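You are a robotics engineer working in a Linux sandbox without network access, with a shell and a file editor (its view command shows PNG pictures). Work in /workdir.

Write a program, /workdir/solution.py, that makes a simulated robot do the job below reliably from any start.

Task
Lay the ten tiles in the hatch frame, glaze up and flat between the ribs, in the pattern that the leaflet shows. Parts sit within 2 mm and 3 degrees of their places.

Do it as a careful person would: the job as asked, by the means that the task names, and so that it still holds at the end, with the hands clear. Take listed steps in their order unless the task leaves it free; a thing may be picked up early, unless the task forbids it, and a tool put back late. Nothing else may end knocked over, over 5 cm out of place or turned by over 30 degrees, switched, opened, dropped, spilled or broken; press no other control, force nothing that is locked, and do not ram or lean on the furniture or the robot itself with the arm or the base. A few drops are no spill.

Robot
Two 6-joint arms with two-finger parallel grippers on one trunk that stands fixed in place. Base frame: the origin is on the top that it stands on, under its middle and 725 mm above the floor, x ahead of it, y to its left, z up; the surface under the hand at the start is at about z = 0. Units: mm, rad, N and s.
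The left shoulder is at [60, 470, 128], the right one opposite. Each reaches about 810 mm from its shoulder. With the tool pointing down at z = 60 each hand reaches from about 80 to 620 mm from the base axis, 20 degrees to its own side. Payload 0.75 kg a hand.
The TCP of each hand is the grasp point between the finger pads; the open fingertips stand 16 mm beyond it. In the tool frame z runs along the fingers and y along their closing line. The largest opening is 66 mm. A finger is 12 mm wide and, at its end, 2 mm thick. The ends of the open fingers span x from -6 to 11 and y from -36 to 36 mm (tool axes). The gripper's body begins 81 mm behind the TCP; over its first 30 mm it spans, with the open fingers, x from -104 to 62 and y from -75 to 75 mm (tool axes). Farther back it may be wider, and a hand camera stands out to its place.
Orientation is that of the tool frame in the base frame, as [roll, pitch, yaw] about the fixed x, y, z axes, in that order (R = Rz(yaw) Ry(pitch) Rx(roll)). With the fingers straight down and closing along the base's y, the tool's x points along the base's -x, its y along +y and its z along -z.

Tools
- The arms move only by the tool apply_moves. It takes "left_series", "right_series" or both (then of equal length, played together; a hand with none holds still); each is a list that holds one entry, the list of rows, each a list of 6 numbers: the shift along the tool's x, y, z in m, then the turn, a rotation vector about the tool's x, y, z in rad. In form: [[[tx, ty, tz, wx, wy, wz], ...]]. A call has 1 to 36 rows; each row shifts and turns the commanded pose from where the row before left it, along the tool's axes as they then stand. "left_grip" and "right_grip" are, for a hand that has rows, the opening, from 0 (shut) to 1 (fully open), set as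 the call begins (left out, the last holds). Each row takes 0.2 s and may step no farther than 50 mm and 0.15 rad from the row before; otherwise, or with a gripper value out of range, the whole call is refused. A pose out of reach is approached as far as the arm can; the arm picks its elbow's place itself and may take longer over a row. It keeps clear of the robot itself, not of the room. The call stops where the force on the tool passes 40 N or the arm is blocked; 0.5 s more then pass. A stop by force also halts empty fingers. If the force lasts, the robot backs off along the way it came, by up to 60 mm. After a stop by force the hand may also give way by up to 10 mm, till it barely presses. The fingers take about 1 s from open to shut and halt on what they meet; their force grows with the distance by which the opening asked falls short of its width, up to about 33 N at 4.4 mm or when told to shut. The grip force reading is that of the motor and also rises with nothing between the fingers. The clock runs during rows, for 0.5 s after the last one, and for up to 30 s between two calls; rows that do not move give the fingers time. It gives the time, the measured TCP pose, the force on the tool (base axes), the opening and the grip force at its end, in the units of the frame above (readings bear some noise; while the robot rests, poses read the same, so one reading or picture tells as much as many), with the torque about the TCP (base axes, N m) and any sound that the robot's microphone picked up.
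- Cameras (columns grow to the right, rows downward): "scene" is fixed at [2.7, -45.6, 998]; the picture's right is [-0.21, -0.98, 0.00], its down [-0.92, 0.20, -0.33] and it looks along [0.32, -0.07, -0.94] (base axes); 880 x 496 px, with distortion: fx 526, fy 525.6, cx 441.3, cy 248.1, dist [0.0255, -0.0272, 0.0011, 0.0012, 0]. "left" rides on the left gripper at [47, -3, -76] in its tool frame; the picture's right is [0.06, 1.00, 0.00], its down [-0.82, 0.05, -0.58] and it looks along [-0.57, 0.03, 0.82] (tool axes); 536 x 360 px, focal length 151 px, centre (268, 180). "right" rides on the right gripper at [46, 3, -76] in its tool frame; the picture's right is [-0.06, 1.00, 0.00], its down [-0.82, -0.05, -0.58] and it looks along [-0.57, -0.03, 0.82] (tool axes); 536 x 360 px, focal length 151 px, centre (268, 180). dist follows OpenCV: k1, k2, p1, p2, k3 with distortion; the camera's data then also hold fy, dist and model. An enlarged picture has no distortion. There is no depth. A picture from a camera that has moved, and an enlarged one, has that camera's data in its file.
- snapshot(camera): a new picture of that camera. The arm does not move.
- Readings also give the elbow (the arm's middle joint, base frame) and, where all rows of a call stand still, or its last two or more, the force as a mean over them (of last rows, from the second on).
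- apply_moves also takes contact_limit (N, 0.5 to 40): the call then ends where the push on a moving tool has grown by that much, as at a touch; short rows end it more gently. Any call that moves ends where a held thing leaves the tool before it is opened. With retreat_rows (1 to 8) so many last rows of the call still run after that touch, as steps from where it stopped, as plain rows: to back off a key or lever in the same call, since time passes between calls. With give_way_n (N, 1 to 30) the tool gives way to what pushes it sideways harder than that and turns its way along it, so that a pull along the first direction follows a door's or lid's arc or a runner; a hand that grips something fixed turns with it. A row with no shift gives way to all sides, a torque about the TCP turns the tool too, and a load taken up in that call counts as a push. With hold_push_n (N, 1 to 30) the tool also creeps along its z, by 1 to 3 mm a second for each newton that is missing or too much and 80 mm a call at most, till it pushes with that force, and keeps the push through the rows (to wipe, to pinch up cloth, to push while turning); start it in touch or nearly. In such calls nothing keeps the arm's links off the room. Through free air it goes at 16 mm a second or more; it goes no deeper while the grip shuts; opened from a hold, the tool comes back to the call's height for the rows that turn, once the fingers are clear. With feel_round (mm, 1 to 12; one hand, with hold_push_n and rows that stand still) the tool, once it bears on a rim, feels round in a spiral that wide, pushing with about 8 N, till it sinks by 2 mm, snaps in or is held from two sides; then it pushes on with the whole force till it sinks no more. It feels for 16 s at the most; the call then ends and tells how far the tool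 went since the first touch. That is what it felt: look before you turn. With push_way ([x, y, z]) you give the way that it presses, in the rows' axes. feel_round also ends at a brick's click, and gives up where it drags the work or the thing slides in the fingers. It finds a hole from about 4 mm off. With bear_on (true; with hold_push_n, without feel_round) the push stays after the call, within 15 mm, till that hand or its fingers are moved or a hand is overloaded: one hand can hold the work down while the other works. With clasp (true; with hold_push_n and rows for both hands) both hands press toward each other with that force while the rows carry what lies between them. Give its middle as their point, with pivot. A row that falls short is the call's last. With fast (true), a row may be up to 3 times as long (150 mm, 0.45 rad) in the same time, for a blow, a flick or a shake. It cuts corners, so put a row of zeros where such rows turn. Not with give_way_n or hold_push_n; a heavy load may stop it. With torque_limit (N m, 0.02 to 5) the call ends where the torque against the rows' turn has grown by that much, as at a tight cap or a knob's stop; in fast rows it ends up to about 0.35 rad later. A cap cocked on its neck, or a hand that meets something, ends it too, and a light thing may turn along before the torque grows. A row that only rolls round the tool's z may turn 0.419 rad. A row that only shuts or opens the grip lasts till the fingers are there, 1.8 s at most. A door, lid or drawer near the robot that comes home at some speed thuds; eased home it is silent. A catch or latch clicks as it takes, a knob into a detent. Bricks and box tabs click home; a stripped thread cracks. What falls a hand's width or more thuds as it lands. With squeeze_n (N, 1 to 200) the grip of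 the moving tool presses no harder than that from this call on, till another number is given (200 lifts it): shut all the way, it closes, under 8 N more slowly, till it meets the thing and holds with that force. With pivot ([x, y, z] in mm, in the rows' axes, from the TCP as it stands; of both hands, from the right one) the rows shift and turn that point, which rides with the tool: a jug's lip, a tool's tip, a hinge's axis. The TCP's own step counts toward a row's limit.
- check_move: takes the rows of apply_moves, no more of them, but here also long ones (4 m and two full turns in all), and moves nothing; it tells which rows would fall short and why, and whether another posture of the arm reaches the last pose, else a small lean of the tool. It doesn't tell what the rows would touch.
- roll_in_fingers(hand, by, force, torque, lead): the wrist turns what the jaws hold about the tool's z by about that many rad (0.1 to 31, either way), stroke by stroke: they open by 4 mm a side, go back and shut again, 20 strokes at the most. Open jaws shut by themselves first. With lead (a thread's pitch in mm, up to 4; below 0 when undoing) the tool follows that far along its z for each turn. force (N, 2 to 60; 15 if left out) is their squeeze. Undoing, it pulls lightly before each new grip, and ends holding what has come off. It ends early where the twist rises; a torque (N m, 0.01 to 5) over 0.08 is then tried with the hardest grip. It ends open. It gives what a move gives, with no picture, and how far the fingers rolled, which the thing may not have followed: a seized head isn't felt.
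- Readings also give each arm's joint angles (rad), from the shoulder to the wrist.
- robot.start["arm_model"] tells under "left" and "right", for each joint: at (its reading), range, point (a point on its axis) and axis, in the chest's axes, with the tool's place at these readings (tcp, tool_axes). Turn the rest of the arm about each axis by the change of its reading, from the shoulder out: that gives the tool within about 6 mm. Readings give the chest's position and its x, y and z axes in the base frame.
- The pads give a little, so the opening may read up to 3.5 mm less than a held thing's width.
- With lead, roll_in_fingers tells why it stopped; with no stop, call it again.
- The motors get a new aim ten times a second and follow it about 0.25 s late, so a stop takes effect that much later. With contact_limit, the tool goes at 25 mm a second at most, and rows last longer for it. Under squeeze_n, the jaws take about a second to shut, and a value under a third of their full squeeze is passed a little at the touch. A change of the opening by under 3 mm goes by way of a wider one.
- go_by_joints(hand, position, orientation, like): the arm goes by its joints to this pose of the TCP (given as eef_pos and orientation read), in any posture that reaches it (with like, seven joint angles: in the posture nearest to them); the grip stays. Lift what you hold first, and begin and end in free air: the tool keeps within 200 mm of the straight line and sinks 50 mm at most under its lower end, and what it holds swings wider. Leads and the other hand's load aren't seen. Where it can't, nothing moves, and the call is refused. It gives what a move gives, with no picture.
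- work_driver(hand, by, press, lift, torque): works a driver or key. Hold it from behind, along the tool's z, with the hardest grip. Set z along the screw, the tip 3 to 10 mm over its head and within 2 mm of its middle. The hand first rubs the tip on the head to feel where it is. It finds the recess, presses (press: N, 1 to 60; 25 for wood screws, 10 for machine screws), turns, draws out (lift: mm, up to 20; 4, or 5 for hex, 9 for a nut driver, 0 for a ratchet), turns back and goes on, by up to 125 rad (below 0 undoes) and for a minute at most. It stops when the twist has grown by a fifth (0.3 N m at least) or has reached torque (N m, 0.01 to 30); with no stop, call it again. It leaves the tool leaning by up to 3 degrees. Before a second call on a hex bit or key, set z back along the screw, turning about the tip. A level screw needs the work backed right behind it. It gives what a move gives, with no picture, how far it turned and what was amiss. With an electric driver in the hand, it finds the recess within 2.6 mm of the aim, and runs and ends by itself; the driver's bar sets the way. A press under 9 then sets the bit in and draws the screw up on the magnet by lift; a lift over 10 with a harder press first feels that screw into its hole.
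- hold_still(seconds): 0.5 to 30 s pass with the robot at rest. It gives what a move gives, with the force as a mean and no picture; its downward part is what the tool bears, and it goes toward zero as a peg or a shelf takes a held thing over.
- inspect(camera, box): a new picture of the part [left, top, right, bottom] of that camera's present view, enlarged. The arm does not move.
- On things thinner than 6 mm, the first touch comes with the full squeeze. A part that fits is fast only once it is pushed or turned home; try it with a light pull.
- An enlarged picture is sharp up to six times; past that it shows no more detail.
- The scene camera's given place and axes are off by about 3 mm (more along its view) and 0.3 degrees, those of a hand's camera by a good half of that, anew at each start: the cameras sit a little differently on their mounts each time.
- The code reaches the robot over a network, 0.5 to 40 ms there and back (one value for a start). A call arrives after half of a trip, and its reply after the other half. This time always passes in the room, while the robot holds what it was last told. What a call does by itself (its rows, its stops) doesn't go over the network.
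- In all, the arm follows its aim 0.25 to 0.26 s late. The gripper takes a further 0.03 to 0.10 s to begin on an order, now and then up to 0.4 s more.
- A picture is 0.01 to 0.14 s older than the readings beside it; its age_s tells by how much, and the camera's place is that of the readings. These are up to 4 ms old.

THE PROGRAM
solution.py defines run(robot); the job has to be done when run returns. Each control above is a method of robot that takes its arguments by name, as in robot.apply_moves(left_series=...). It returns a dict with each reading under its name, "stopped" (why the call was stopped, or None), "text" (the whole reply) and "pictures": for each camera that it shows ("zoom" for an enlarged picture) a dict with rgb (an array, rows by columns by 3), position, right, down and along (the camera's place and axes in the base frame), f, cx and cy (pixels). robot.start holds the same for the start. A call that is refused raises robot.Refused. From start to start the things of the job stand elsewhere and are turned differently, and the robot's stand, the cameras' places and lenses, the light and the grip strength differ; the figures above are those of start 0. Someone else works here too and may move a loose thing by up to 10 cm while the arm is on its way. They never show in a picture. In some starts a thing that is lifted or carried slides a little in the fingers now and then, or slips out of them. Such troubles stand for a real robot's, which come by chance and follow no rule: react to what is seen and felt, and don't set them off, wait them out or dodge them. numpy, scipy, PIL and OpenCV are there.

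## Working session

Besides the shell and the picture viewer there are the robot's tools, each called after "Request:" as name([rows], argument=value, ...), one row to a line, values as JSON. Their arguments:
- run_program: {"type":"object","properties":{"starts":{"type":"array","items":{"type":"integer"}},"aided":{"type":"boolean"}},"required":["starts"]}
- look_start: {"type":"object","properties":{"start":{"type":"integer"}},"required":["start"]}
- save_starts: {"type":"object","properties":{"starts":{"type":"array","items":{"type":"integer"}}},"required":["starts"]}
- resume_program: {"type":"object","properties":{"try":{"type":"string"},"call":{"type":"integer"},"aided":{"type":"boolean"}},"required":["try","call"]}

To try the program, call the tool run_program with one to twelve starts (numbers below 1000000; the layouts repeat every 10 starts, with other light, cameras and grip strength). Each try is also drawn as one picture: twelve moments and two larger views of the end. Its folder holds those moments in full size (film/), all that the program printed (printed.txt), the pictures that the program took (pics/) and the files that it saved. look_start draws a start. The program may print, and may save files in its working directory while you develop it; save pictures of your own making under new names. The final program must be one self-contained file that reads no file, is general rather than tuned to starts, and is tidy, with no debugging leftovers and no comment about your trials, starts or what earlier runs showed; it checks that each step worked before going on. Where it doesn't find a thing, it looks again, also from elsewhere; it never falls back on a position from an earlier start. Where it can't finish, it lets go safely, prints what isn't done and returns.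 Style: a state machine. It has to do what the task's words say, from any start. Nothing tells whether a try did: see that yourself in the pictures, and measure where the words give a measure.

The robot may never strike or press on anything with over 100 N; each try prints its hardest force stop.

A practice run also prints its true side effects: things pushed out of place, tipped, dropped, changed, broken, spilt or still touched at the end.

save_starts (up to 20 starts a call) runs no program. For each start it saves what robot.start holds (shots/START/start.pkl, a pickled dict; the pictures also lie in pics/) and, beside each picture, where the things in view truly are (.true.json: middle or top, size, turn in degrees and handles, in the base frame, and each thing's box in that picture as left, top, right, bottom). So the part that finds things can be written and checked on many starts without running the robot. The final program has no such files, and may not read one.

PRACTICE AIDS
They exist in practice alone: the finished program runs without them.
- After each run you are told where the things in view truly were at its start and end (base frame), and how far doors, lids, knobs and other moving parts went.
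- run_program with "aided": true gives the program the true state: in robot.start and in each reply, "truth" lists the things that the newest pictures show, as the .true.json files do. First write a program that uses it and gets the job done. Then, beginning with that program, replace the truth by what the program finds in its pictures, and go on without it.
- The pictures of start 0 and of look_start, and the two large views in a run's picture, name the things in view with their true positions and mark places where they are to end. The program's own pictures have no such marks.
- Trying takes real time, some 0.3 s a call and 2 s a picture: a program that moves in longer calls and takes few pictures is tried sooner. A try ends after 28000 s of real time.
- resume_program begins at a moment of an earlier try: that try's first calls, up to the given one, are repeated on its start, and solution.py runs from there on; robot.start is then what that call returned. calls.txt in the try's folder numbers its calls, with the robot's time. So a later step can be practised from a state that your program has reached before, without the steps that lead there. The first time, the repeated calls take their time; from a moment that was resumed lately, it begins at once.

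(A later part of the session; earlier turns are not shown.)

```bash
cd /workdir; cat src/a_geom.py src/b_find.py
```

```text
"""Lays ten tiles in the hatch frame in the leaflet's pattern.

The scene camera tells roughly where things lie. Every grasp and every release is then aimed with
the hand's own camera, by fitting the known outlines of tile, frame and fingers to its pictures.
Units: mm, rad, s. Poses are 4 x 4 matrices; a twist is [shift, rotation vector].
"""
from collections import namedtuple

import cv2
import numpy as np
from scipy.ndimage import gaussian_filter1d
from scipy.spatial.transform import Rotation

# ---------------------------------------------------------------- the job

# Tile and frame axes: origin under the middle, x along the long side, z up.
# The frame's y points to its orange tab.
THICK = 10.0
SIZES = {"yellow": (49, 49), "blue": (49, 49), "black": (49, 23), "red": (49, 23),
         "teal": (101, 49), "cream": (101, 49)}
ROUNDING = 1.45  # of a tile's top edges
FLANK = 7.5  # the height of its sides that shows from above
BORDER = 5.05  # from a square tile's side to its white line
FLOOR, RIDGE, RIM = 8.4, 12.0, 13.4
CREST, WALL = 11.0, 11.7  # heights of a rib's light line, and of the top of the rim's inner wall
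INNER = (103.1, 77.1)
OUTER = (109.0, 83.0)
RIBS = [((-52, -26), (-52, 78)), ((0, -78), (0, 78)), ((52, -78), (52, 26)),
        ((26, -78), (26, -26)), ((-52, 26), (104, 26)), ((-104, -26), (52, -26)),
        ((-52, 52), (0, 52))]

# The places, in the leaflet's order.
Slot = namedtuple("Slot", "colour x y yaw")
QUARTER = np.pi / 2
SLOTS = [Slot("yellow", 26, 0, 0), Slot("blue", -26, 0, 0),
         Slot("black", -26, 65, 0), Slot("red", -26, 39, 0),
         Slot("red", 39, -52, QUARTER), Slot("black", 13, -52, QUARTER),
         Slot("teal", 52, 52, 0), Slot("teal", -52, -52, 0),
         Slot("cream", -78, 26, QUARTER), Slot("cream", 78, -26, QUARTER)]


# ---------------------------------------------------------------- poses

def turn(vector):
    return Rotation.from_rotvec(vector).as_matrix()


def turn_of(matrix):
    return Rotation.from_matrix(matrix).as_rotvec()


def pose(position=(0, 0, 0), rotation=np.eye(3)):
    T = np.eye(4)
    T[:3, :3], T[:3, 3] = rotation, position
    return T


def flat(x, y, yaw, z=0.0):
    return pose((x, y, z), turn((0, 0, yaw)))


def raised(T, height):
    return pose((0, 0, height)) @ T


def inverse(T):
    return pose(-T[:3, :3].T @ T[:3, 3], T[:3, :3].T)


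def twist(x):
    return pose(x[:3], turn(x[3:]))


def twist_of(T):
    return np.r_[T[:3, 3], turn_of(T[:3, :3])]


def carry(T, points):
    return np.asarray(points, float) @ T[:3, :3].T + T[:3, 3]


def yaw_of(T):
    return np.arctan2(T[1, 0], T[0, 0])


def wrapped(angle):
    return (angle + np.pi) % (2 * np.pi) - np.pi


def level(T, z=0.0):
    return flat(*T[:2, 3], yaw_of(T), z)


def apart(A, B):
    """Distance of two poses, seen from above."""
    return np.linalg.norm(A[:2, 3] - B[:2, 3])


def slot_pose(slot):
    return flat(slot.x, slot.y, slot.yaw, FLOOR)


def corners(half, z=0.0):
    return np.array([[a * half[0], b * half[1], z] for a, b in ((-1, -1), (1, -1), (1, 1), (-1, 1))])


def outline(half, z=0.0):
    points = corners(half, z)
    return list(zip(points, np.roll(points, -1, 0)))


def along(segments, step, inset=0.0):
    """Evenly spaced points on line segments, with the segments' directions."""
    points, ways = [], []
    for a, b in segments:
        a, b = np.array(a, float), np.array(b, float)
        way = (b - a) / np.linalg.norm(b - a)
        a, b = a + inset * way, b - inset * way
        count = max(1, round(np.linalg.norm(b - a) / step))
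        points += [a + (b - a) * (k + 0.5) / count for k in range(count)]
        ways += [way] * count
    return np.array(points), np.array(ways)


# ---------------------------------------------------------------- pictures

class Picture:
    """A picture with its lens. `hidden` marks the pixels that the fingers cover."""

    def __init__(self, data):
        self.rgb = np.asarray(data["rgb"], np.float32)
        self.f = np.array([data["f"], data.get("fy", data["f"])])
        self.centre = np.array([data["cx"], data["cy"]]) - 0.5
        self.dist = data.get("dist")
        u, _, vt = np.linalg.svd(np.array([data["right"], data["down"], data["along"]]).T)
        self.place = pose(data["position"], u @ vt)
        self.hidden = np.zeros(self.rgb.shape[:2], bool)

    def grey(self):
        """The colour of the light: that of the picture's least coloured parts."""
        light = (self.rgb[::5, ::5].reshape(-1, 3) / 255) ** 2.2
        light = light[(light.min(1) > 0.04) & (light.max(1) < 0.9)]
        shares, grey = light / light.mean(1, keepdims=True), np.ones(3)
        for limit in (0.3, 0.15, 0.08):
            near = shares[np.abs(shares - grey).max(1) < limit]
            grey = np.median(near, 0) if len(near) else grey
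        return grey

    def project(self, T, points):
        """Pixels of the points of a thing whose pose in the camera's axes is T."""
        X = carry(T, points)
        u = np.clip(X[..., :2] / np.maximum(X[..., 2:], 1.0), -8, 8)
        if self.dist is not None:
            k1, k2, p1, p2, k3 = self.dist
            x, y = u[..., 0], u[..., 1]
            r2 = x * x + y * y
            held = np.minimum(r2, 1.5)
            gain = 1 + held * (k1 + held * (k2 + held * k3))
            u = np.stack([x * gain + 2 * p1 * x * y + p2 * (r2 + 2 * x * x),
                          y * gain + 2 * p2 * x * y + p1 * (r2 + 2 * y * y)], -1)
        return u * self.f + self.centre

    def sample(self, pixels):
        """Colours at a 2-d array of pixels; NaN where nothing is seen."""
        image = np.where(self.hidden[..., None], np.float32(np.nan), self.rgb)
        return cv2.remap(image, pixels.astype(np.float32), None, cv2.INTER_LINEAR,
                         borderMode=cv2.BORDER_CONSTANT, borderValue=(np.nan,) * 3)


# ---------------------------------------------------------------- finding things roughly

TABLE = (60, 630, -720, 720)  # the part of the table that is searched: x from, to, y from, to
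# Hue, its allowance and the range of saturation, of the log colour against the table's grey.
HUES = {"teal": (179, 25, 0.2, 9), "blue": (116, 28, 0.1, 9), "red": (-13, 15, 0.22, 9),
        "yellow": (-75, 20, 0.19, 9), "cream": (-75, 30, 0.06, 0.26), "orange": (-45, 14, 0.4, 9)}


class Plan:
    """A picture redrawn as a map of the table, seen from straight above."""

    def __init__(self, picture, camera, area=TABLE, step=2.0, height=8.0):
        self.origin, self.step, self.camera = np.array([area[0], area[2]]), step, camera
        x, y = np.meshgrid(np.arange(area[0], area[1], step), np.arange(area[2], area[3], step))
        points = np.dstack([x, y, np.full_like(x, height)])
        rgb = picture.sample(picture.project(inverse(camera), points))
        self.seen = np.isfinite(rgb[..., 0]) & (carry(inverse(camera), points)[..., 2] > 20)
        self.log = np.log(np.nan_to_num(rgb) + 2)
        known = self.log[self.seen]
        if len(known):
            bright = known.mean(1)
            self.log -= np.median(known[bright >= np.percentile(bright, 35)], 0)
        smooth = cv2.GaussianBlur(self.log, (0, 0), 0.8)
        red, blue = smooth[..., 0] - smooth[..., 1], smooth[..., 2] - smooth[..., 1]
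        self.hue, self.saturation = np.degrees(np.arctan2(blue, red)), np.hypot(red, blue)
        self.value = smooth.mean(2)

    def mask(self, colour):
        if colour == "black":
            return self.seen & (self.value < -0.55) & (self.saturation < 0.2)
        hue, allowance, low, high = HUES[colour]
        return (self.seen & (np.abs((self.hue - hue + 180) % 360 - 180) < allowance)
                & (self.saturation > low) & (self.saturation < high)
                & (self.value > (-0.05 if colour == "cream" else -1.2)))

    def at(self, layer, points):
        cells = np.round((points[:, :2] - self.origin) / self.step).astype(int)
        cells = np.clip(cells, 0, np.array(layer.shape[1::-1]) - 1)
        return layer[cells[:, 1], cells[:, 0]]

    def patches(self, colour):
        """Pose, size and fullness of the rectangles round the patches of one colour."""
        mask = self.mask(colour).astype(np.uint8)
        brush = np.ones((int(5 / self.step) | 1,) * 2, np.uint8)
        if colour in ("blue", "yellow"):
            mask = cv2.morphologyEx(mask, cv2.MORPH_CLOSE, brush, iterations=2)
        mask = cv2.morphologyEx(mask, cv2.MORPH_OPEN, brush)
        for contour in cv2.findContours(mask, cv2.RETR_EXTERNAL, cv2.CHAIN_APPROX_SIMPLE)[0]:
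            centre, size, angle = cv2.minAreaRect(contour)
            if min(size) * self.step > 6:
                yaw = np.radians(angle + (90 if size[0] < size[1] else 0))
                yield (flat(*(self.origin + self.step * np.array(centre)), yaw),
                       self.step * (np.sort(size)[::-1] + 1),
                       cv2.contourArea(contour) / (size[0] * size[1]))

    def tiles(self, colour, slack=1.0):
        """Poses of the tiles of one colour that are seen whole, the likeliest first."""
        size, found = np.array(SIZES[colour]), []
        for place, extent, fullness in self.patches(colour):
            excess, flank = extent - size - 2, 6 * apart(place, self.camera) / self.camera[2, 3]
            misfit = np.abs(excess - np.clip(excess, 0, flank)) / (5 + 0.09 * size) / slack
            if misfit.max() > 1 or fullness < 0.68:
                continue
            ring = carry(place, along(outline(extent / 2 + 7), 5)[0])
            light = self.at(self.seen, ring) & (self.at(self.value, ring) > -0.5)
            if light.mean() > (0.8 if colour == "black" else 0.5):
                found.append((misfit.sum() + 4 * (2 - fullness - light.mean()), place))
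        return [place for _, place in sorted(found, key=lambda entry: entry[0])]

    def frame(self):
        """The frame's pose, from its orange tab and the straight edges that go with it."""
        field = edge_field(self.log, ~self.seen, 0.7)
        points, ways = along(frame_lines(), 8)
        shifts = np.mgrid[-15:16:3, -15:16:3].reshape(2, -1).T
        best, best_score = None, 0.3
        for tab, extent, _ in self.patches("orange"):
            if not 20 < extent[0] < 70 or extent[1] > 35:
                continue
            for yaw in np.radians(np.arange(0, 360, 2)):
                if abs(np.cos(yaw - yaw_of(tab))) < 0.8:
                    continue
                place = flat(*tab[:2, 3], yaw) @ pose((0, -OUTER[1] - 9, 0))
                spots = (carry(place, points)[:, :2] + shifts[:, None]).reshape(-1, 2)
                twice = 2 * (yaw + np.arctan2(ways[:, 1], ways[:, 0]))
                scores = -(self.at(field, spots).reshape(len(shifts), -1, 2)
                           * np.c_[np.cos(twice), np.sin(twice)]).sum(2).mean(1)
                if scores.max() > best_score:
                    best, best_score = pose((*shifts[scores.argmax()], 0)) @ place, scores.max()
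        return best


def frame_lines():
    ribs = [((*a, RIDGE - 1.5), (*b, RIDGE - 1.5)) for a, b in RIBS]
    return ribs + outline(np.add(INNER, OUTER) / 2, RIM - 1)


def edge_field(log, hidden, blur):
    """For each pixel, the doubled direction across its edge, of length 0 (none) to 1 (clear)."""
    smooth = cv2.GaussianBlur(log, (0, 0), blur)
    gx, gy = cv2.Sobel(smooth, cv2.CV_32F, 1, 0) / 8, cv2.Sobel(smooth, cv2.CV_32F, 0, 1) / 8
    xx, yy, xy = (gx * gx).mean(2), (gy * gy).mean(2), (gx * gy).mean(2)
    field = np.dstack([xx - yy, 2 * xy]) / (xx + yy + 0.012 ** 2)[..., None]
    field[cv2.dilate(hidden.astype(np.uint8), np.ones((5, 5))) > 0] = 0
    return cv2.GaussianBlur(field, (0, 0), 1.2)
```

```bash
cd /workdir; cat src/c_fit.py src/d_arm.py
```

```text
# ---------------------------------------------------------------- fitting outlines to pictures

# Points on a thing's edges, 1 mm apart, the edges' ways, their outward sides, weights and a detector.
Edges = namedtuple("Edges", "points ways sides weights detect")
# The pose in the camera's axes, its covariance, and how many points were seen and agree.
Fit = namedtuple("Fit", "pose spread seen agree")
STRIDE = 0.5  # px between the samples across an edge
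PITCH = 6.0  # px between the places where an edge is crossed
SCATTER = 1.0  # px; more than one point's noise, since neighbouring points share their errors
UP = np.array([0.0, 0.0, 1.0])


def spread_of(shift, height, tilt, yaw):
    return np.diag(np.array([shift, shift, height, tilt, tilt, yaw], float) ** 2)


def slope_of(profiles):
    return gaussian_filter1d(profiles, 1.5, axis=1, order=1, truncate=3) / STRIDE


def light_of(rgb):
    return (rgb / 255) ** 2.2


def either_side(signal, scales):
    """The means of a signal over some 2 mm inside and outside of each sample."""
    inside, outside = np.zeros_like(signal), np.zeros_like(signal)
    for k, scale in enumerate(scales):
        near, far = (int(round(v)) for v in np.array([0.4, 2.2]) * max(scale, 1.5) / STRIDE)
        window = np.r_[np.zeros(far + near + 1), np.ones(far - near) / (far - near)]
        inside[k], outside[k] = (np.convolve(np.nan_to_num(signal[k]), w, "same") for w in (window, window[::-1]))
    return inside, outside


# A detector takes the colours across an edge and the px per mm. It gives a response that peaks
# at the edge, and a gate from 0 to 1 for how well the surroundings suit that edge.

def brightening(profiles, _):
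    return slope_of(np.log(profiles.mean(2) + 30)) / 0.07, 1.0


def any_step(profiles, _):
    return np.abs(slope_of(np.log(profiles.mean(2) + 30))) / 0.07 - 0.15, 1.0


def light_line(profiles, scales):
    log = np.log(profiles.mean(2) + 30)
    widths = np.maximum(1.1, 0.6 * scales) / STRIDE
    return np.array([-gaussian_filter1d(row, width, order=2, truncate=3) * width ** 2 / 0.02
                     for row, width in zip(log, widths)]), 1.0


def black_end(profiles, scales):
    light = light_of(profiles).mean(2) + 0.006
    inside, outside = either_side(light, scales)
    gate = np.clip((outside / (inside + 1e-6) - 1.1) / 0.5, 0, 1)
    return slope_of(light) / np.nan_to_num(light).mean(1, keepdims=True).clip(0.01) / 0.08, gate


def tint_end(glaze, grey):
    """A detector for the end of a glaze's tint, which neither shadows nor reflections change much."""
    def tint_of(rgb):
        light = light_of(rgb) / grey
        return light - light.mean(-1, keepdims=True)

    strength = np.linalg.norm(tint_of(glaze)) + 1e-4
    hue = tint_of(glaze) / strength

    def detect(profiles, scales):
        tint = tint_of(profiles) / strength
        off_hue = np.abs(tint @ np.cross(hue, np.ones(3) / np.sqrt(3)))
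        signal = np.maximum(0, tint @ hue - np.maximum(0, 1.5 * off_hue - 0.2))
        inside, outside = either_side(signal, scales)
        return -slope_of(signal) / 0.06, np.clip(((inside - outside) / (inside + 0.05) - 0.25) / 0.35, 0, 1)
    return detect


def thinned(picture, T, edges):
    """The edge points that are in the picture, evenly spaced there."""
    at = picture.project(T, edges.points)
    run = np.cumsum(np.linalg.norm(picture.project(T, edges.points + edges.ways) - at, axis=1))
    keep = (np.diff(run // PITCH, prepend=0) > 0) & (edges.weights > 0)
    keep &= ((at > 0) & (at < picture.hidden.shape[::-1])).all(1)
    return Edges(*(part[keep] for part in edges[:4]), edges.detect)


def cross_edges(picture, T, edges, reach):
    """Looks across each edge point. Gives the pixel shift per twist, and the candidates:
    for each its point's number, its offset in px and its strength."""
    at = picture.project(T, edges.points)
    tangent = picture.project(T, edges.points + edges.ways) - at
    tangent /= np.linalg.norm(tangent, axis=1)[:, None]
    normal = np.c_[-tangent[:, 1], tangent[:, 0]]
    scales = ((picture.project(T, edges.points + edges.sides) - at) * normal).sum(1)
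    normal *= np.where(scales < 0, -1, 1)[:, None]
    steps = np.arange(-reach - 14, reach + 14.1, STRIDE)
    pixels = (at[:, None, None] + steps[:, None, None] * normal[:, None, None]
              + np.linspace(-0.6, 0.6, 7)[:, None] * PITCH * tangent[:, None, None])
    profiles = picture.sample(pixels.reshape(len(at), -1, 2)).reshape(len(at), -1, 7, 3).mean(2)
    response, gate = edges.detect(profiles, np.clip(np.abs(scales), 0.3, 5))
    strength = np.nan_to_num(np.maximum(response, 0) / (1 + np.abs(response)) * gate)
    a, b, c = response[:, :-2], response[:, 1:-1], response[:, 2:]
    i, k = np.nonzero((b > a) & (b >= c) & (strength[:, 1:-1] > 0.15) & (np.abs(steps[1:-1]) <= reach))
    offsets = steps[k + 1] + STRIDE * 0.5 * (a - c)[i, k] / (a - 2 * b + c)[i, k]
    X = carry(T, edges.points)
    pull = np.c_[normal, -(normal * X[:, :2]).sum(1) / X[:, 2]] * picture.f[0] / X[:, 2:] @ T[:3, :3]
    seen = np.isfinite(response[:, len(steps) // 2])
    return np.c_[pull, np.cross(edges.points, pull)], i, offsets, strength[i, k + 1], seen


def fit_outline(picture, start, spread, edges_at, reaches):
    """The pose near `start` (covariance `spread`) at which the most edge points agree with the
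    picture. edges_at(T) lists the edges to be seen at the pose T."""
    root, T, rng = np.linalg.cholesky(spread), start, np.random.default_rng(0)
    for reach in reaches:
        rows, offsets, strengths, worths, owners, seen = [], [], [], [], [], 0
        for edges in edges_at(T):
            edges = thinned(picture, T, edges)
            if len(edges.points):
                J, i, offset, strength, visible = cross_edges(picture, T, edges, reach)
                rows.append(J[i] @ root)
                offsets.append(offset)
                strengths.append(strength)
                worths.append(edges.weights[i])
                owners.append(i + 10000 * len(rows))
                seen += edges.weights[visible].sum()
        if sum(map(len, rows)) < 6:
            return Fit(start, spread, seen, 0)
        A, d, w, worths, owners = map(np.concatenate, (rows, offsets, strengths, worths, owners))
        prior = np.linalg.solve(root, twist_of(inverse(T) @ start))
        d, w = d - A @ prior, w * worths

        def score(X, width):
            return np.exp(-0.5 * ((X @ A.T - d) / width) ** 2) @ w - 0.5 * (X ** 2).sum(1)

        picks = rng.choice(len(d), (1500 if reach > 4 else 50, 7), p=w ** 2 / (w ** 2).sum())
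        B = A[picks].transpose(0, 2, 1)
        X = np.linalg.solve(B @ A[picks] + 0.25 * np.eye(6), B @ d[picks][..., None])[..., 0]
        X = np.vstack([-prior, X[np.argsort(-score(X, 1.2))[:25]]])
        for width in (1.5, 1.2, 1.0, 0.8, 0.8, 0.8):
            trust = w * np.exp(-0.5 * ((X @ A.T - d) / width) ** 2) / SCATTER ** 2
            H = (A.T * trust[:, None]) @ A + np.eye(6)
            X = np.linalg.solve(H, ((trust * d) @ A)[..., None])[..., 0]
        best = score(X, 0.8).argmax()
        T = T @ twist(root @ (X[best] + prior))
    close = np.abs(A @ X[best] - d) < 1.2
    agree = sum(dict(zip(owners[close], worths[close])).values())
    return Fit(T, root @ np.linalg.inv(H[best]) @ root.T, seen, agree)


def box_points(colour, margin=0.0):
    half = np.array(SIZES[colour]) / 2 + margin
    return np.vstack([corners(half), corners(half, THICK)])


def cover(picture, tiles, margin):
    """A mask of what some tiles hide, given as (colour, pose in the camera's axes)."""
    mask = np.zeros(picture.hidden.shape, np.uint8)
    for colour, T in tiles:
        pixels = picture.project(T, box_points(colour, margin))
        cv2.fillConvexPoly(mask, cv2.convexHull(np.round(pixels).astype(np.int32)), 1)
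    return mask > 0


def glaze_of(picture, T, colour):
    """The colour that the picture shows on a tile at the pose T; None if too little is seen."""
    half = np.array(SIZES[colour]) / 2 - 2.5
    x, y = np.meshgrid(np.linspace(-half[0], half[0], 24), np.linspace(-half[1], half[1], 14))
    rgb = picture.sample(picture.project(T, np.dstack([x, y, 0 * x + THICK]))).reshape(-1, 3)
    rgb = rgb[np.isfinite(rgb[:, 0])]
    return np.median(rgb, 0) if len(rgb) > 25 else None


def edges_of(segments, eye, inset):
    """Points on level edges, their ways, outward sides, and the slant at which `eye` sees them:
    above zero it looks over the edge from inside."""
    points, ways = along(segments, 1.0, inset)
    sides = np.cross(ways, UP)
    return points, ways, sides, ((points - eye) * sides).sum(1) / (eye[2] - points[:, 2])


def tile_edges(picture, T, colour, near=0.15):
    """A tile's rounded top edge, and the white border of a square one. The sides that face the
    camera are less sharp, and have the weight `near`."""
    glaze, eye, half = glaze_of(picture, T, colour), inverse(T)[:3, 3], np.array(SIZES[colour]) / 2
    if glaze is None:
        return []
    points, ways, sides, slant = edges_of(outline(half, THICK), eye, 2.5)
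    inward = 0.08 + ROUNDING * (1 + slant - np.hypot(1, slant)) * np.where(slant > 0, 1, 0.5)
    if colour == "black":
        inward = np.where(slant > 0, inward, 0.08 + FLANK * slant)
    groups = [Edges(points - inward[:, None] * sides, ways, sides, np.where(slant > -0.06, 1, near),
                    black_end if colour == "black" else tint_end(glaze, picture.grey()))]
    if half[0] == half[1]:
        points, ways, sides, _ = edges_of(outline(half - BORDER, THICK), eye, 2.5)
        groups.append(Edges(points, ways, sides, np.ones(len(points)), light_line))
    return groups


def fit_tile(picture, colour, start, spread, reaches=(14, 4, 3)):
    return fit_outline(picture, start, spread, lambda T: tile_edges(picture, T, colour), reaches)


def frame_edges(picture, T, laid):
    """Ribs, rim and the tiles `laid`, given as (colour, pose in the frame)."""
    eye = inverse(T)[:3, 3]
    covered = cover(picture, [(colour, T @ place) for colour, place in laid], 1.0)

    def clear(points, ways, sides, weights, detect):
        u = np.clip(np.round(picture.project(T, points)).astype(int), 0, np.array(covered.shape[::-1]) - 1)
        return Edges(points, ways, sides, weights * ~covered[u[:, 1], u[:, 0]], detect)

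    points, ways, sides, slant = edges_of([((*a, CREST), (*b, CREST)) for a, b in RIBS], eye, 0)
    between_crossings = np.abs((points * ways).sum(1) % 26 - 13) < 10
    groups = [clear(points, ways, sides, 1.0 * between_crossings, light_line)]
    points, ways, sides, slant = edges_of(outline(INNER, WALL), eye, 4)
    groups.append(clear(points, ways, sides, np.where(slant > 0.1, 0.7, 0.4), brightening))
    points, ways, sides, slant = edges_of(outline(OUTER, RIM), eye, 4)
    groups.append(clear(points, ways, sides, 0.4 * (slant > 0), any_step))
    for colour, place in laid:
        R = place[:3, :3].T
        groups += [Edges(carry(place, e.points), e.ways @ R, e.sides @ R, 0.15 * e.weights, e.detect)
                   for e in tile_edges(picture, T @ place, colour, near=0)]
    return groups


def fit_frame(picture, start, spread, laid=(), reaches=(14, 5, 3)):
    return fit_outline(picture, start, spread, lambda T: frame_edges(picture, T, laid), reaches)


def sweep_frame(picture, start, spread, seed):
    """Searches widely for the pose at which the frame's lines run along edges of the picture."""
    field = edge_field(np.log(picture.rgb + 10), picture.hidden, 1.0)
    points, ways = along(frame_lines(), 9)
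    rng, mean = np.random.default_rng(seed), np.zeros(6)
    for blur, count in zip((14, 11, 8, 6, 5, 4, 3, 2, 1.5), (5000, *[1200] * 8)):
        draws = rng.multivariate_normal(mean, spread, count)
        R = (start[:3, :3] @ turn(draws[:, 3:])).transpose(0, 2, 1)
        X, E = points @ R + carry(start, draws[:, :3])[:, None], ways @ R
        u = X[..., :2] / np.maximum(X[..., 2:], 1.0)
        t = E[..., :2] - u * E[..., 2:]
        g = cv2.remap(cv2.GaussianBlur(field, (0, 0), blur),
                      (u * picture.f + picture.centre).astype(np.float32), None, cv2.INTER_LINEAR)
        scores = -((g[..., 0] * (t[..., 0] ** 2 - t[..., 1] ** 2) + g[..., 1] * 2 * t[..., 0] * t[..., 1])
                   / (t ** 2).sum(-1)).sum(1)
        best = draws[np.argsort(-scores)[:40]]
        mean = best[:6].mean(0)
        spread = 1.2 * (best - mean).T @ (best - mean) / len(best)
    return start @ twist(mean)


# ---------------------------------------------------------------- the fingers in the picture

# A hand's axes: origin between the fingertips, x to the camera's side, y along the closing line,
# z up the fingers.
HAND = pose((2.3, 0, 16), np.diag([1.0, -1.0, -1.0]))  # in the tool's axes


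def finger_line(gap, side):
    """A finger's outline in the hand's axes: knuckle, back, tip, inner edge and root."""
    points = np.array([[21, 55, 60], [21, 20, 57], [13, 20, 40], [5, 1.8, 0], [5, 0, 0],
                       [-5, 0, 0], [-23.5, 5.5, 50], [-60, 0, 80], [-60, 300, 80], [5, 300, 70]])
    return (points + [0, gap / 2, 0]) * [1, side, 1]


def hide_fingers(picture, mount, gap):
    mask = np.zeros(picture.hidden.shape, np.uint8)
    for side in (-1, 1):
        pixels = picture.project(inverse(mount), finger_line(gap, side))
        cv2.fillPoly(mask, [np.round(pixels).astype(np.int32)], 1)
    picture.hidden = cv2.dilate(mask, np.ones((5, 5))) > 0


def fit_fingers(picture, mount, gap):
    """The hand's pose in the camera's axes, from the outline of its fingertips."""
    groups = []
    for side in (-1, 1):
        back, outer, a, b, inner = finger_line(gap, side)[2:7]
        for segment, weight in (((outer + 0.4 * (back - outer), outer), 0.5), ((a, b), 1),
                                ((b, b + 0.5 * (inner - b)), 0.5)):
            points, ways = along([segment], 1.0, inset=1.5)
            sides = side * np.cross(ways, points - mount[:3, 3])
            sides /= np.linalg.norm(sides, axis=1)[:, None]
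            groups.append(Edges(points, ways, sides, np.full(len(points), weight), brightening))
    return fit_outline(picture, inverse(mount), spread_of(3, 3, 0.003, 0.003), lambda T: groups, (45, 8, 3))


# ---------------------------------------------------------------- the arms

JOINTS = [0, 1, 3, 4, 5, 6]  # of the seven angles that are read, these move
OPEN = 66.0
WRIST = (0, 0, 216)  # in the hand's axes
REACH = 601.0  # of the wrist from the shoulder, with the elbow still a little bent
EASY_REACH = 580.0
TRAVEL = 45.0  # height of the fingertips on the way
CLOSE_VIEW = [103, 0, 433, 222]  # the part of a hand's picture that shows the work
TIP_VIEW = [198, 110, 338, 204]


class Chain:
    """An arm's geometry as the robot gives it, from the joints to the hand."""

    def __init__(self, start, name):
        model, chest = start["arm_model"][name], np.array(start["chest position"], float)
        self.at = np.array(model["at"])[JOINTS]
        self.points = np.array(model["point"])[JOINTS] + chest
        self.axes = np.array(model["axis"], float)[JOINTS]
        self.axes /= np.linalg.norm(self.axes, axis=1)[:, None]
        self.limits = np.array(model["range"])[JOINTS]
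        u, _, vt = np.linalg.svd(np.array(model["tool_axes"]).T)
        self.hand = pose(np.array(model["tcp"]) + chest, u @ vt) @ HAND

    def forward(self, q):
        """The hand's pose, and where each joint's axis lies and points."""
        T, points, axes = np.eye(4), [], []
        for point, axis, R in zip(self.points, self.axes, turn(self.axes * (q - self.at)[:, None])):
            points.append(carry(T, point))
            axes.append(T[:3, :3] @ axis)
            T = T @ pose(point - R @ point, R)
        return T @ self.hand, np.array(points), np.array(axes)

    def jacobian(self, q, point=None):
        """Shift of a point that rides with the hand, and the hand's turn, for each joint."""
        T, points, axes = self.forward(q)
        point = T[:3, 3] if point is None else point
        return T, np.vstack([np.cross(axes, point - points).T, axes.T])

    def solve(self, target, q):
        """The joint angles near q for a pose of the hand; None if there are none."""
        weights = np.array([1, 1, 1, 300, 300, 300])
        for _ in range(40):
            T, J = self.jacobian(q)
            error = weights * np.r_[target[:3, 3] - T[:3, 3], turn_of(target[:3, :3] @ T[:3, :3].T)]
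            if np.abs(error).max() < 0.005:
                return q
            J *= weights[:, None]
            step = np.linalg.solve(J.T @ J + 4 * np.eye(6), J.T @ error)
            q = q + step * min(1, 0.5 / np.abs(step).max())
        return None

    def posture(self, target, q):
        """Joint angles for any pose of the hand that points about downward, or None."""
        def bearing(T):
            return np.arctan2(*(T[:2, 3] - self.points[0, :2])[::-1])

        if np.linalg.norm(carry(target, WRIST) - self.points[1]) > REACH:
            return None
        now, q = self.forward(q)[0], q.copy()
        swing = wrapped(bearing(target) - bearing(now))
        q[0] += np.sign(self.axes[0, 2]) * swing
        q[5] += np.sign(self.axes[5, 2]) * (yaw_of(target) - yaw_of(now) - swing)
        q = self.solve(target, q)
        return None if q is None else wrapped(q)

    def load(self, q):
        """A measure of the torque that the arm's weight puts on each joint."""
        T, points, axes = self.forward(q)
        masses = [((points[1] + points[2]) / 2, 2), ((points[2] + points[4]) / 2, 3),
                  (0.65 * points[4] + 0.35 * T[:3, 3], 6)]
        return np.array([sum(np.cross(UP, at - points[j]) @ axes[j] for at, reach in masses if j < reach)
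                         for j in range(6)]) / 1000


class Calibration:
    """How the true joint angles differ from those read: an offset each and a bend under load.
    A Kalman filter learns both from the things that the hand's camera sees on the table."""

    def __init__(self, chain):
        self.chain = chain
        self.state = np.zeros(12)
        self.spread = np.diag(np.r_[0.02, 0.02, 0.03, 0.04, 0.05, 0.04, 0, 0.02, 0.04, 0.05, 0.05, 0] ** 2)

    def true(self, q):
        return q + self.state[:6] + self.state[6:] * self.chain.load(q)

    def read(self, true):
        q = true - self.state[:6]
        for _ in range(2):
            q = q + true - self.true(q)
        return q

    def hand(self, q):
        return self.chain.forward(self.true(q))[0]

    def effect(self, q, place):
        """How a thing seen at `place` seems to move, in its own axes, with each state."""
        J = np.kron(np.eye(2), place[:3, :3].T) @ self.chain.jacobian(self.true(q), place[:3, 3])[1]
        return np.hstack([J, J * self.chain.load(q)])

    def doubt(self, q, place):
        J = self.effect(q, place)
        return J @ self.spread @ J.T + spread_of(1.0, 0.8, 0.008, 0.008)

    def learn(self, q, in_hand, place, spread):
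        """A thing that lies at `place` was seen at `in_hand`, both together within `spread`."""
        self.spread = self.spread + np.diag(np.r_[np.full(6, 0.001), np.zeros(6)] ** 2)
        before, noise = self.state, spread + spread_of(0.7, 0.5, 0.005, 0.005)
        for _ in range(2):
            seen = self.hand(q) @ in_hand
            J = self.effect(q, seen)
            error = twist_of(inverse(seen) @ place) + J @ (self.state - before)
            S = J @ self.spread @ J.T + noise
            S = S + noise * max(0, error @ np.linalg.solve(S, error) / 8 - 1)
            gain = self.spread @ J.T @ np.linalg.inv(S)
            self.state = before + gain @ error
        self.spread = self.spread - gain @ J @ self.spread


class Halted(Exception):
    """The robot ended a move early."""


class Arm:
    """Moves one hand to poses in the base frame, and takes its pictures.

    The joints stick: each trails its command by a band of friction. A move therefore aims that
    far past its end and then relaxes to the middle of the band, where the joint stays put."""

    BAND = np.radians([0.17, 1.1, 0.58, 0.14, 0.14, 0.14])

    def __init__(self, robot, name):
        self.robot, self.name = robot, name
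        self.chain = Chain(robot.start, name)
        self.calibration = Calibration(self.chain)
        self.shoulder = pose(self.chain.points[1])
        self.note(robot.start)
        self.trim = np.zeros(6)
        self.command = self.chain.forward(self.rest(self.q))[0]
        self.mount = inverse(self.hand()) @ Picture(robot.start["pictures"][name]).place
        self.knows_fingers = False

    def note(self, reply):
        tool = pose(reply[self.name + "_eef_pos"],
                    Rotation.from_euler("xyz", reply[self.name + "_orientation"]).as_matrix())
        rough = np.array(reply[self.name + "_joint angles"])[JOINTS]
        exact = self.chain.solve(tool @ HAND, rough)
        self.q = rough if exact is None else exact
        self.gap = reply[self.name + "_finger_gap"]

    def hand(self):
        return self.calibration.hand(self.q)

    def camera(self):
        return self.hand() @ self.mount

    def look(self, box=CLOSE_VIEW):
        if box is None:
            picture = Picture(self.robot.snapshot(camera=self.name)["pictures"][self.name])
        else:
            picture = Picture(self.robot.inspect(camera=self.name, box=box)["pictures"]["zoom"])
        hide_fingers(picture, self.mount, self.gap)
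        return picture

    def find_fingers(self):
        """Measures where the camera truly sits, from the open fingertips in its picture."""
        if self.knows_fingers or self.gap < OPEN - 2:
            return
        picture = self.look(TIP_VIEW)
        picture.hidden[:] = False
        fit = fit_fingers(picture, self.mount, OPEN)
        if fit.agree >= max(24, 0.88 * fit.seen):
            self.mount, self.knows_fingers = inverse(fit.pose), True

    def joints(self, target, margin=0.03):
        """The readings at which the hand is at `target`, or None if it can't get there."""
        true = self.chain.posture(target, self.calibration.true(self.q))
        if true is None:
            return None
        q = self.calibration.read(true)
        inside = (q > self.chain.limits[:, 0] + margin) & (q < self.chain.limits[:, 1] - margin)
        return q if inside.all() else None

    def rest(self, q):
        """The command under which the joints stay at q."""
        return q + self.trim - np.radians([0, 1.05, -0.7, 0, 0, 0]) * self.chain.load(q)

    def play(self, poses, opening=None):
        """Commands the hand, as the readings know it, through some poses."""
        rows = []
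        for target in poses:
            step = twist_of(inverse(self.command @ inverse(HAND)) @ target @ inverse(HAND))
            count = int(max(np.linalg.norm(step[:3]) / 49, np.linalg.norm(step[3:]) / 0.148)) + 1
            for k in range(count):
                shift = turn(-step[3:] * k / count) @ step[:3] / count
                rows.append([*map(float, shift / 1000), *map(float, step[3:] / count)])
            self.command = target
        grip = {} if opening is None else {self.name + "_grip": float(np.clip(opening / OPEN, 0, 1))}
        for part in np.array_split(np.array(rows), (len(rows) + 35) // 36):
            reply = self.robot.apply_moves(**{self.name + "_series": [part.tolist()]}, **grip)
            self.note(reply)
            if reply["stopped"]:
                self.halt(reply["stopped"])

    def halt(self, reason):
        """After a stop, the robot counts its rows from where the hand is."""
        self.trim = np.zeros(6)
        self.command = self.chain.forward(self.q)[0]
        raise Halted(reason)

    def grip(self, opening):
        self.play([self.command] * (2 + int(abs(opening - self.gap) / 12)), opening)

    def drive(self, q, speed=170.0, opening=None):
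        """One move to the readings q, in a straight line that keeps off the arm's own base."""
        change = q - self.q
        lead = self.BAND * np.clip(change / np.radians(0.02), -1, 1)
        ends = [self.chain.forward(k)[0] for k in (self.q, q)]
        length = np.linalg.norm(ends[1][:3, 3] - ends[0][:3, 3])
        count = int(max(length / speed, np.abs(change).max() / 0.55) * 1.25 / 0.2) + 1
        least = min(250, *(apart(end, self.shoulder) for end in ends))
        poses = []
        for share in np.sin(np.arange(1, count + 1) / count * np.pi / 2) ** 1.5:
            between = self.q + share * change
            position = ends[0][:3, 3] + share * (ends[1][:3, 3] - ends[0][:3, 3])
            outward = position[:2] - self.shoulder[:2, 3]
            position[:2] += outward * max(0, least / np.linalg.norm(outward) - 1)
            aim = self.chain.forward(self.rest(between) + lead)[0]
            aim[:3, 3] += position - self.chain.forward(between)[0][:3, 3]
            poses.append(aim)
        self.play(poses + [poses[-1], self.chain.forward(self.rest(q))[0]], opening)
        if np.linalg.norm(self.chain.forward(self.q)[0][:3, 3] - ends[1][:3, 3]) > 40:
            self.halt("the arm fell short")
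        miss = np.clip(q - self.q, -self.BAND, self.BAND)
        self.trim = np.clip(self.trim + 0.6 * miss, -0.03, 0.03)

    def go(self, target, speed=170.0, opening=None):
        q = self.joints(target)
        if q is None:
            raise Halted("out of reach")
        self.drive(q, speed, opening)

    def error(self, target):
        hand = self.hand()
        return np.r_[target[:3, 3] - hand[:3, 3], turn_of(target[:3, :3] @ hand[:3, :3].T)]

    def is_at(self, target, shift, height, tilt, yaw):
        return (np.abs(self.error(target)) < [shift, shift, height, tilt, tilt, yaw]).all()

    def settle(self, target, shift, height, tilt=0.015, yaw=0.005, tries=8):
        """Corrects till the hand is within the given bounds of `target`. The wrist has the least
        friction, so it does all that it can; the big joints move only where they must."""
        bounds = np.array([shift, shift, height, tilt, tilt, yaw])
        for _ in range(tries):
            error = self.error(target) / bounds
            if np.abs(error).max() < 1:
                return
            J = self.chain.jacobian(self.calibration.true(self.q))[1] / bounds[:, None]
            weights = np.array([5, 5, 2, 1, 1, 5])
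            for big in ([], [0], [1], [2], [0, 1], [0, 2], [1, 2], [0, 1, 2]):
                moving, change = big + [3, 4, 5], np.zeros(6)
                change[moving] = np.linalg.lstsq(weights[:, None] * J[:, moving], weights * error, None)[0]
                if np.abs(error - J @ change).max() < 0.8:
                    break
            self.drive(self.q + np.clip(change, -0.1, 0.1), 40)

    def rise(self, height, opening=None):
        """Lifts the fingertips to a height, drawing in where the arm is too short for that."""
        hand = self.hand()
        if hand[2, 3] < height - 5:
            self.go(self.within_reach(raised(hand, height - hand[2, 3])), 120, opening)

    def within_reach(self, target):
        target = target.copy()
        wrist = carry(target, WRIST) - self.shoulder[:3, 3]
        allowed = np.sqrt((REACH - 3) ** 2 - wrist[2] ** 2)
        target[:2, 3] -= wrist[:2] * max(0, 1 - allowed / np.linalg.norm(wrist[:2]))
        return target

    def leaning(self, target):
        """The pose, leant a little about the fingertips where that spares the arm a full stretch."""
        wrist = carry(target, WRIST) - self.shoulder[:3, 3]
        angle = np.clip((np.linalg.norm(wrist) - EASY_REACH) / WRIST[2], 0, 0.07)
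        axis = np.cross(wrist, UP) / np.linalg.norm(wrist[:2])
        return pose(target[:3, 3], turn(angle * axis) @ target[:3, :3])

    def travel(self, target, opening=None):
        """Goes to `target` over everything that lies on the table."""
        unsure = 2.5 * np.sqrt(self.calibration.doubt(self.q, flat(*target[:2, 3], 0))[2, 2])
        clear = TRAVEL + unsure
        if apart(self.hand(), target) > 25:
            self.rise(clear)
        self.go(self.within_reach(raised(target, max(0, clear - target[2, 3]))), opening=opening)
```

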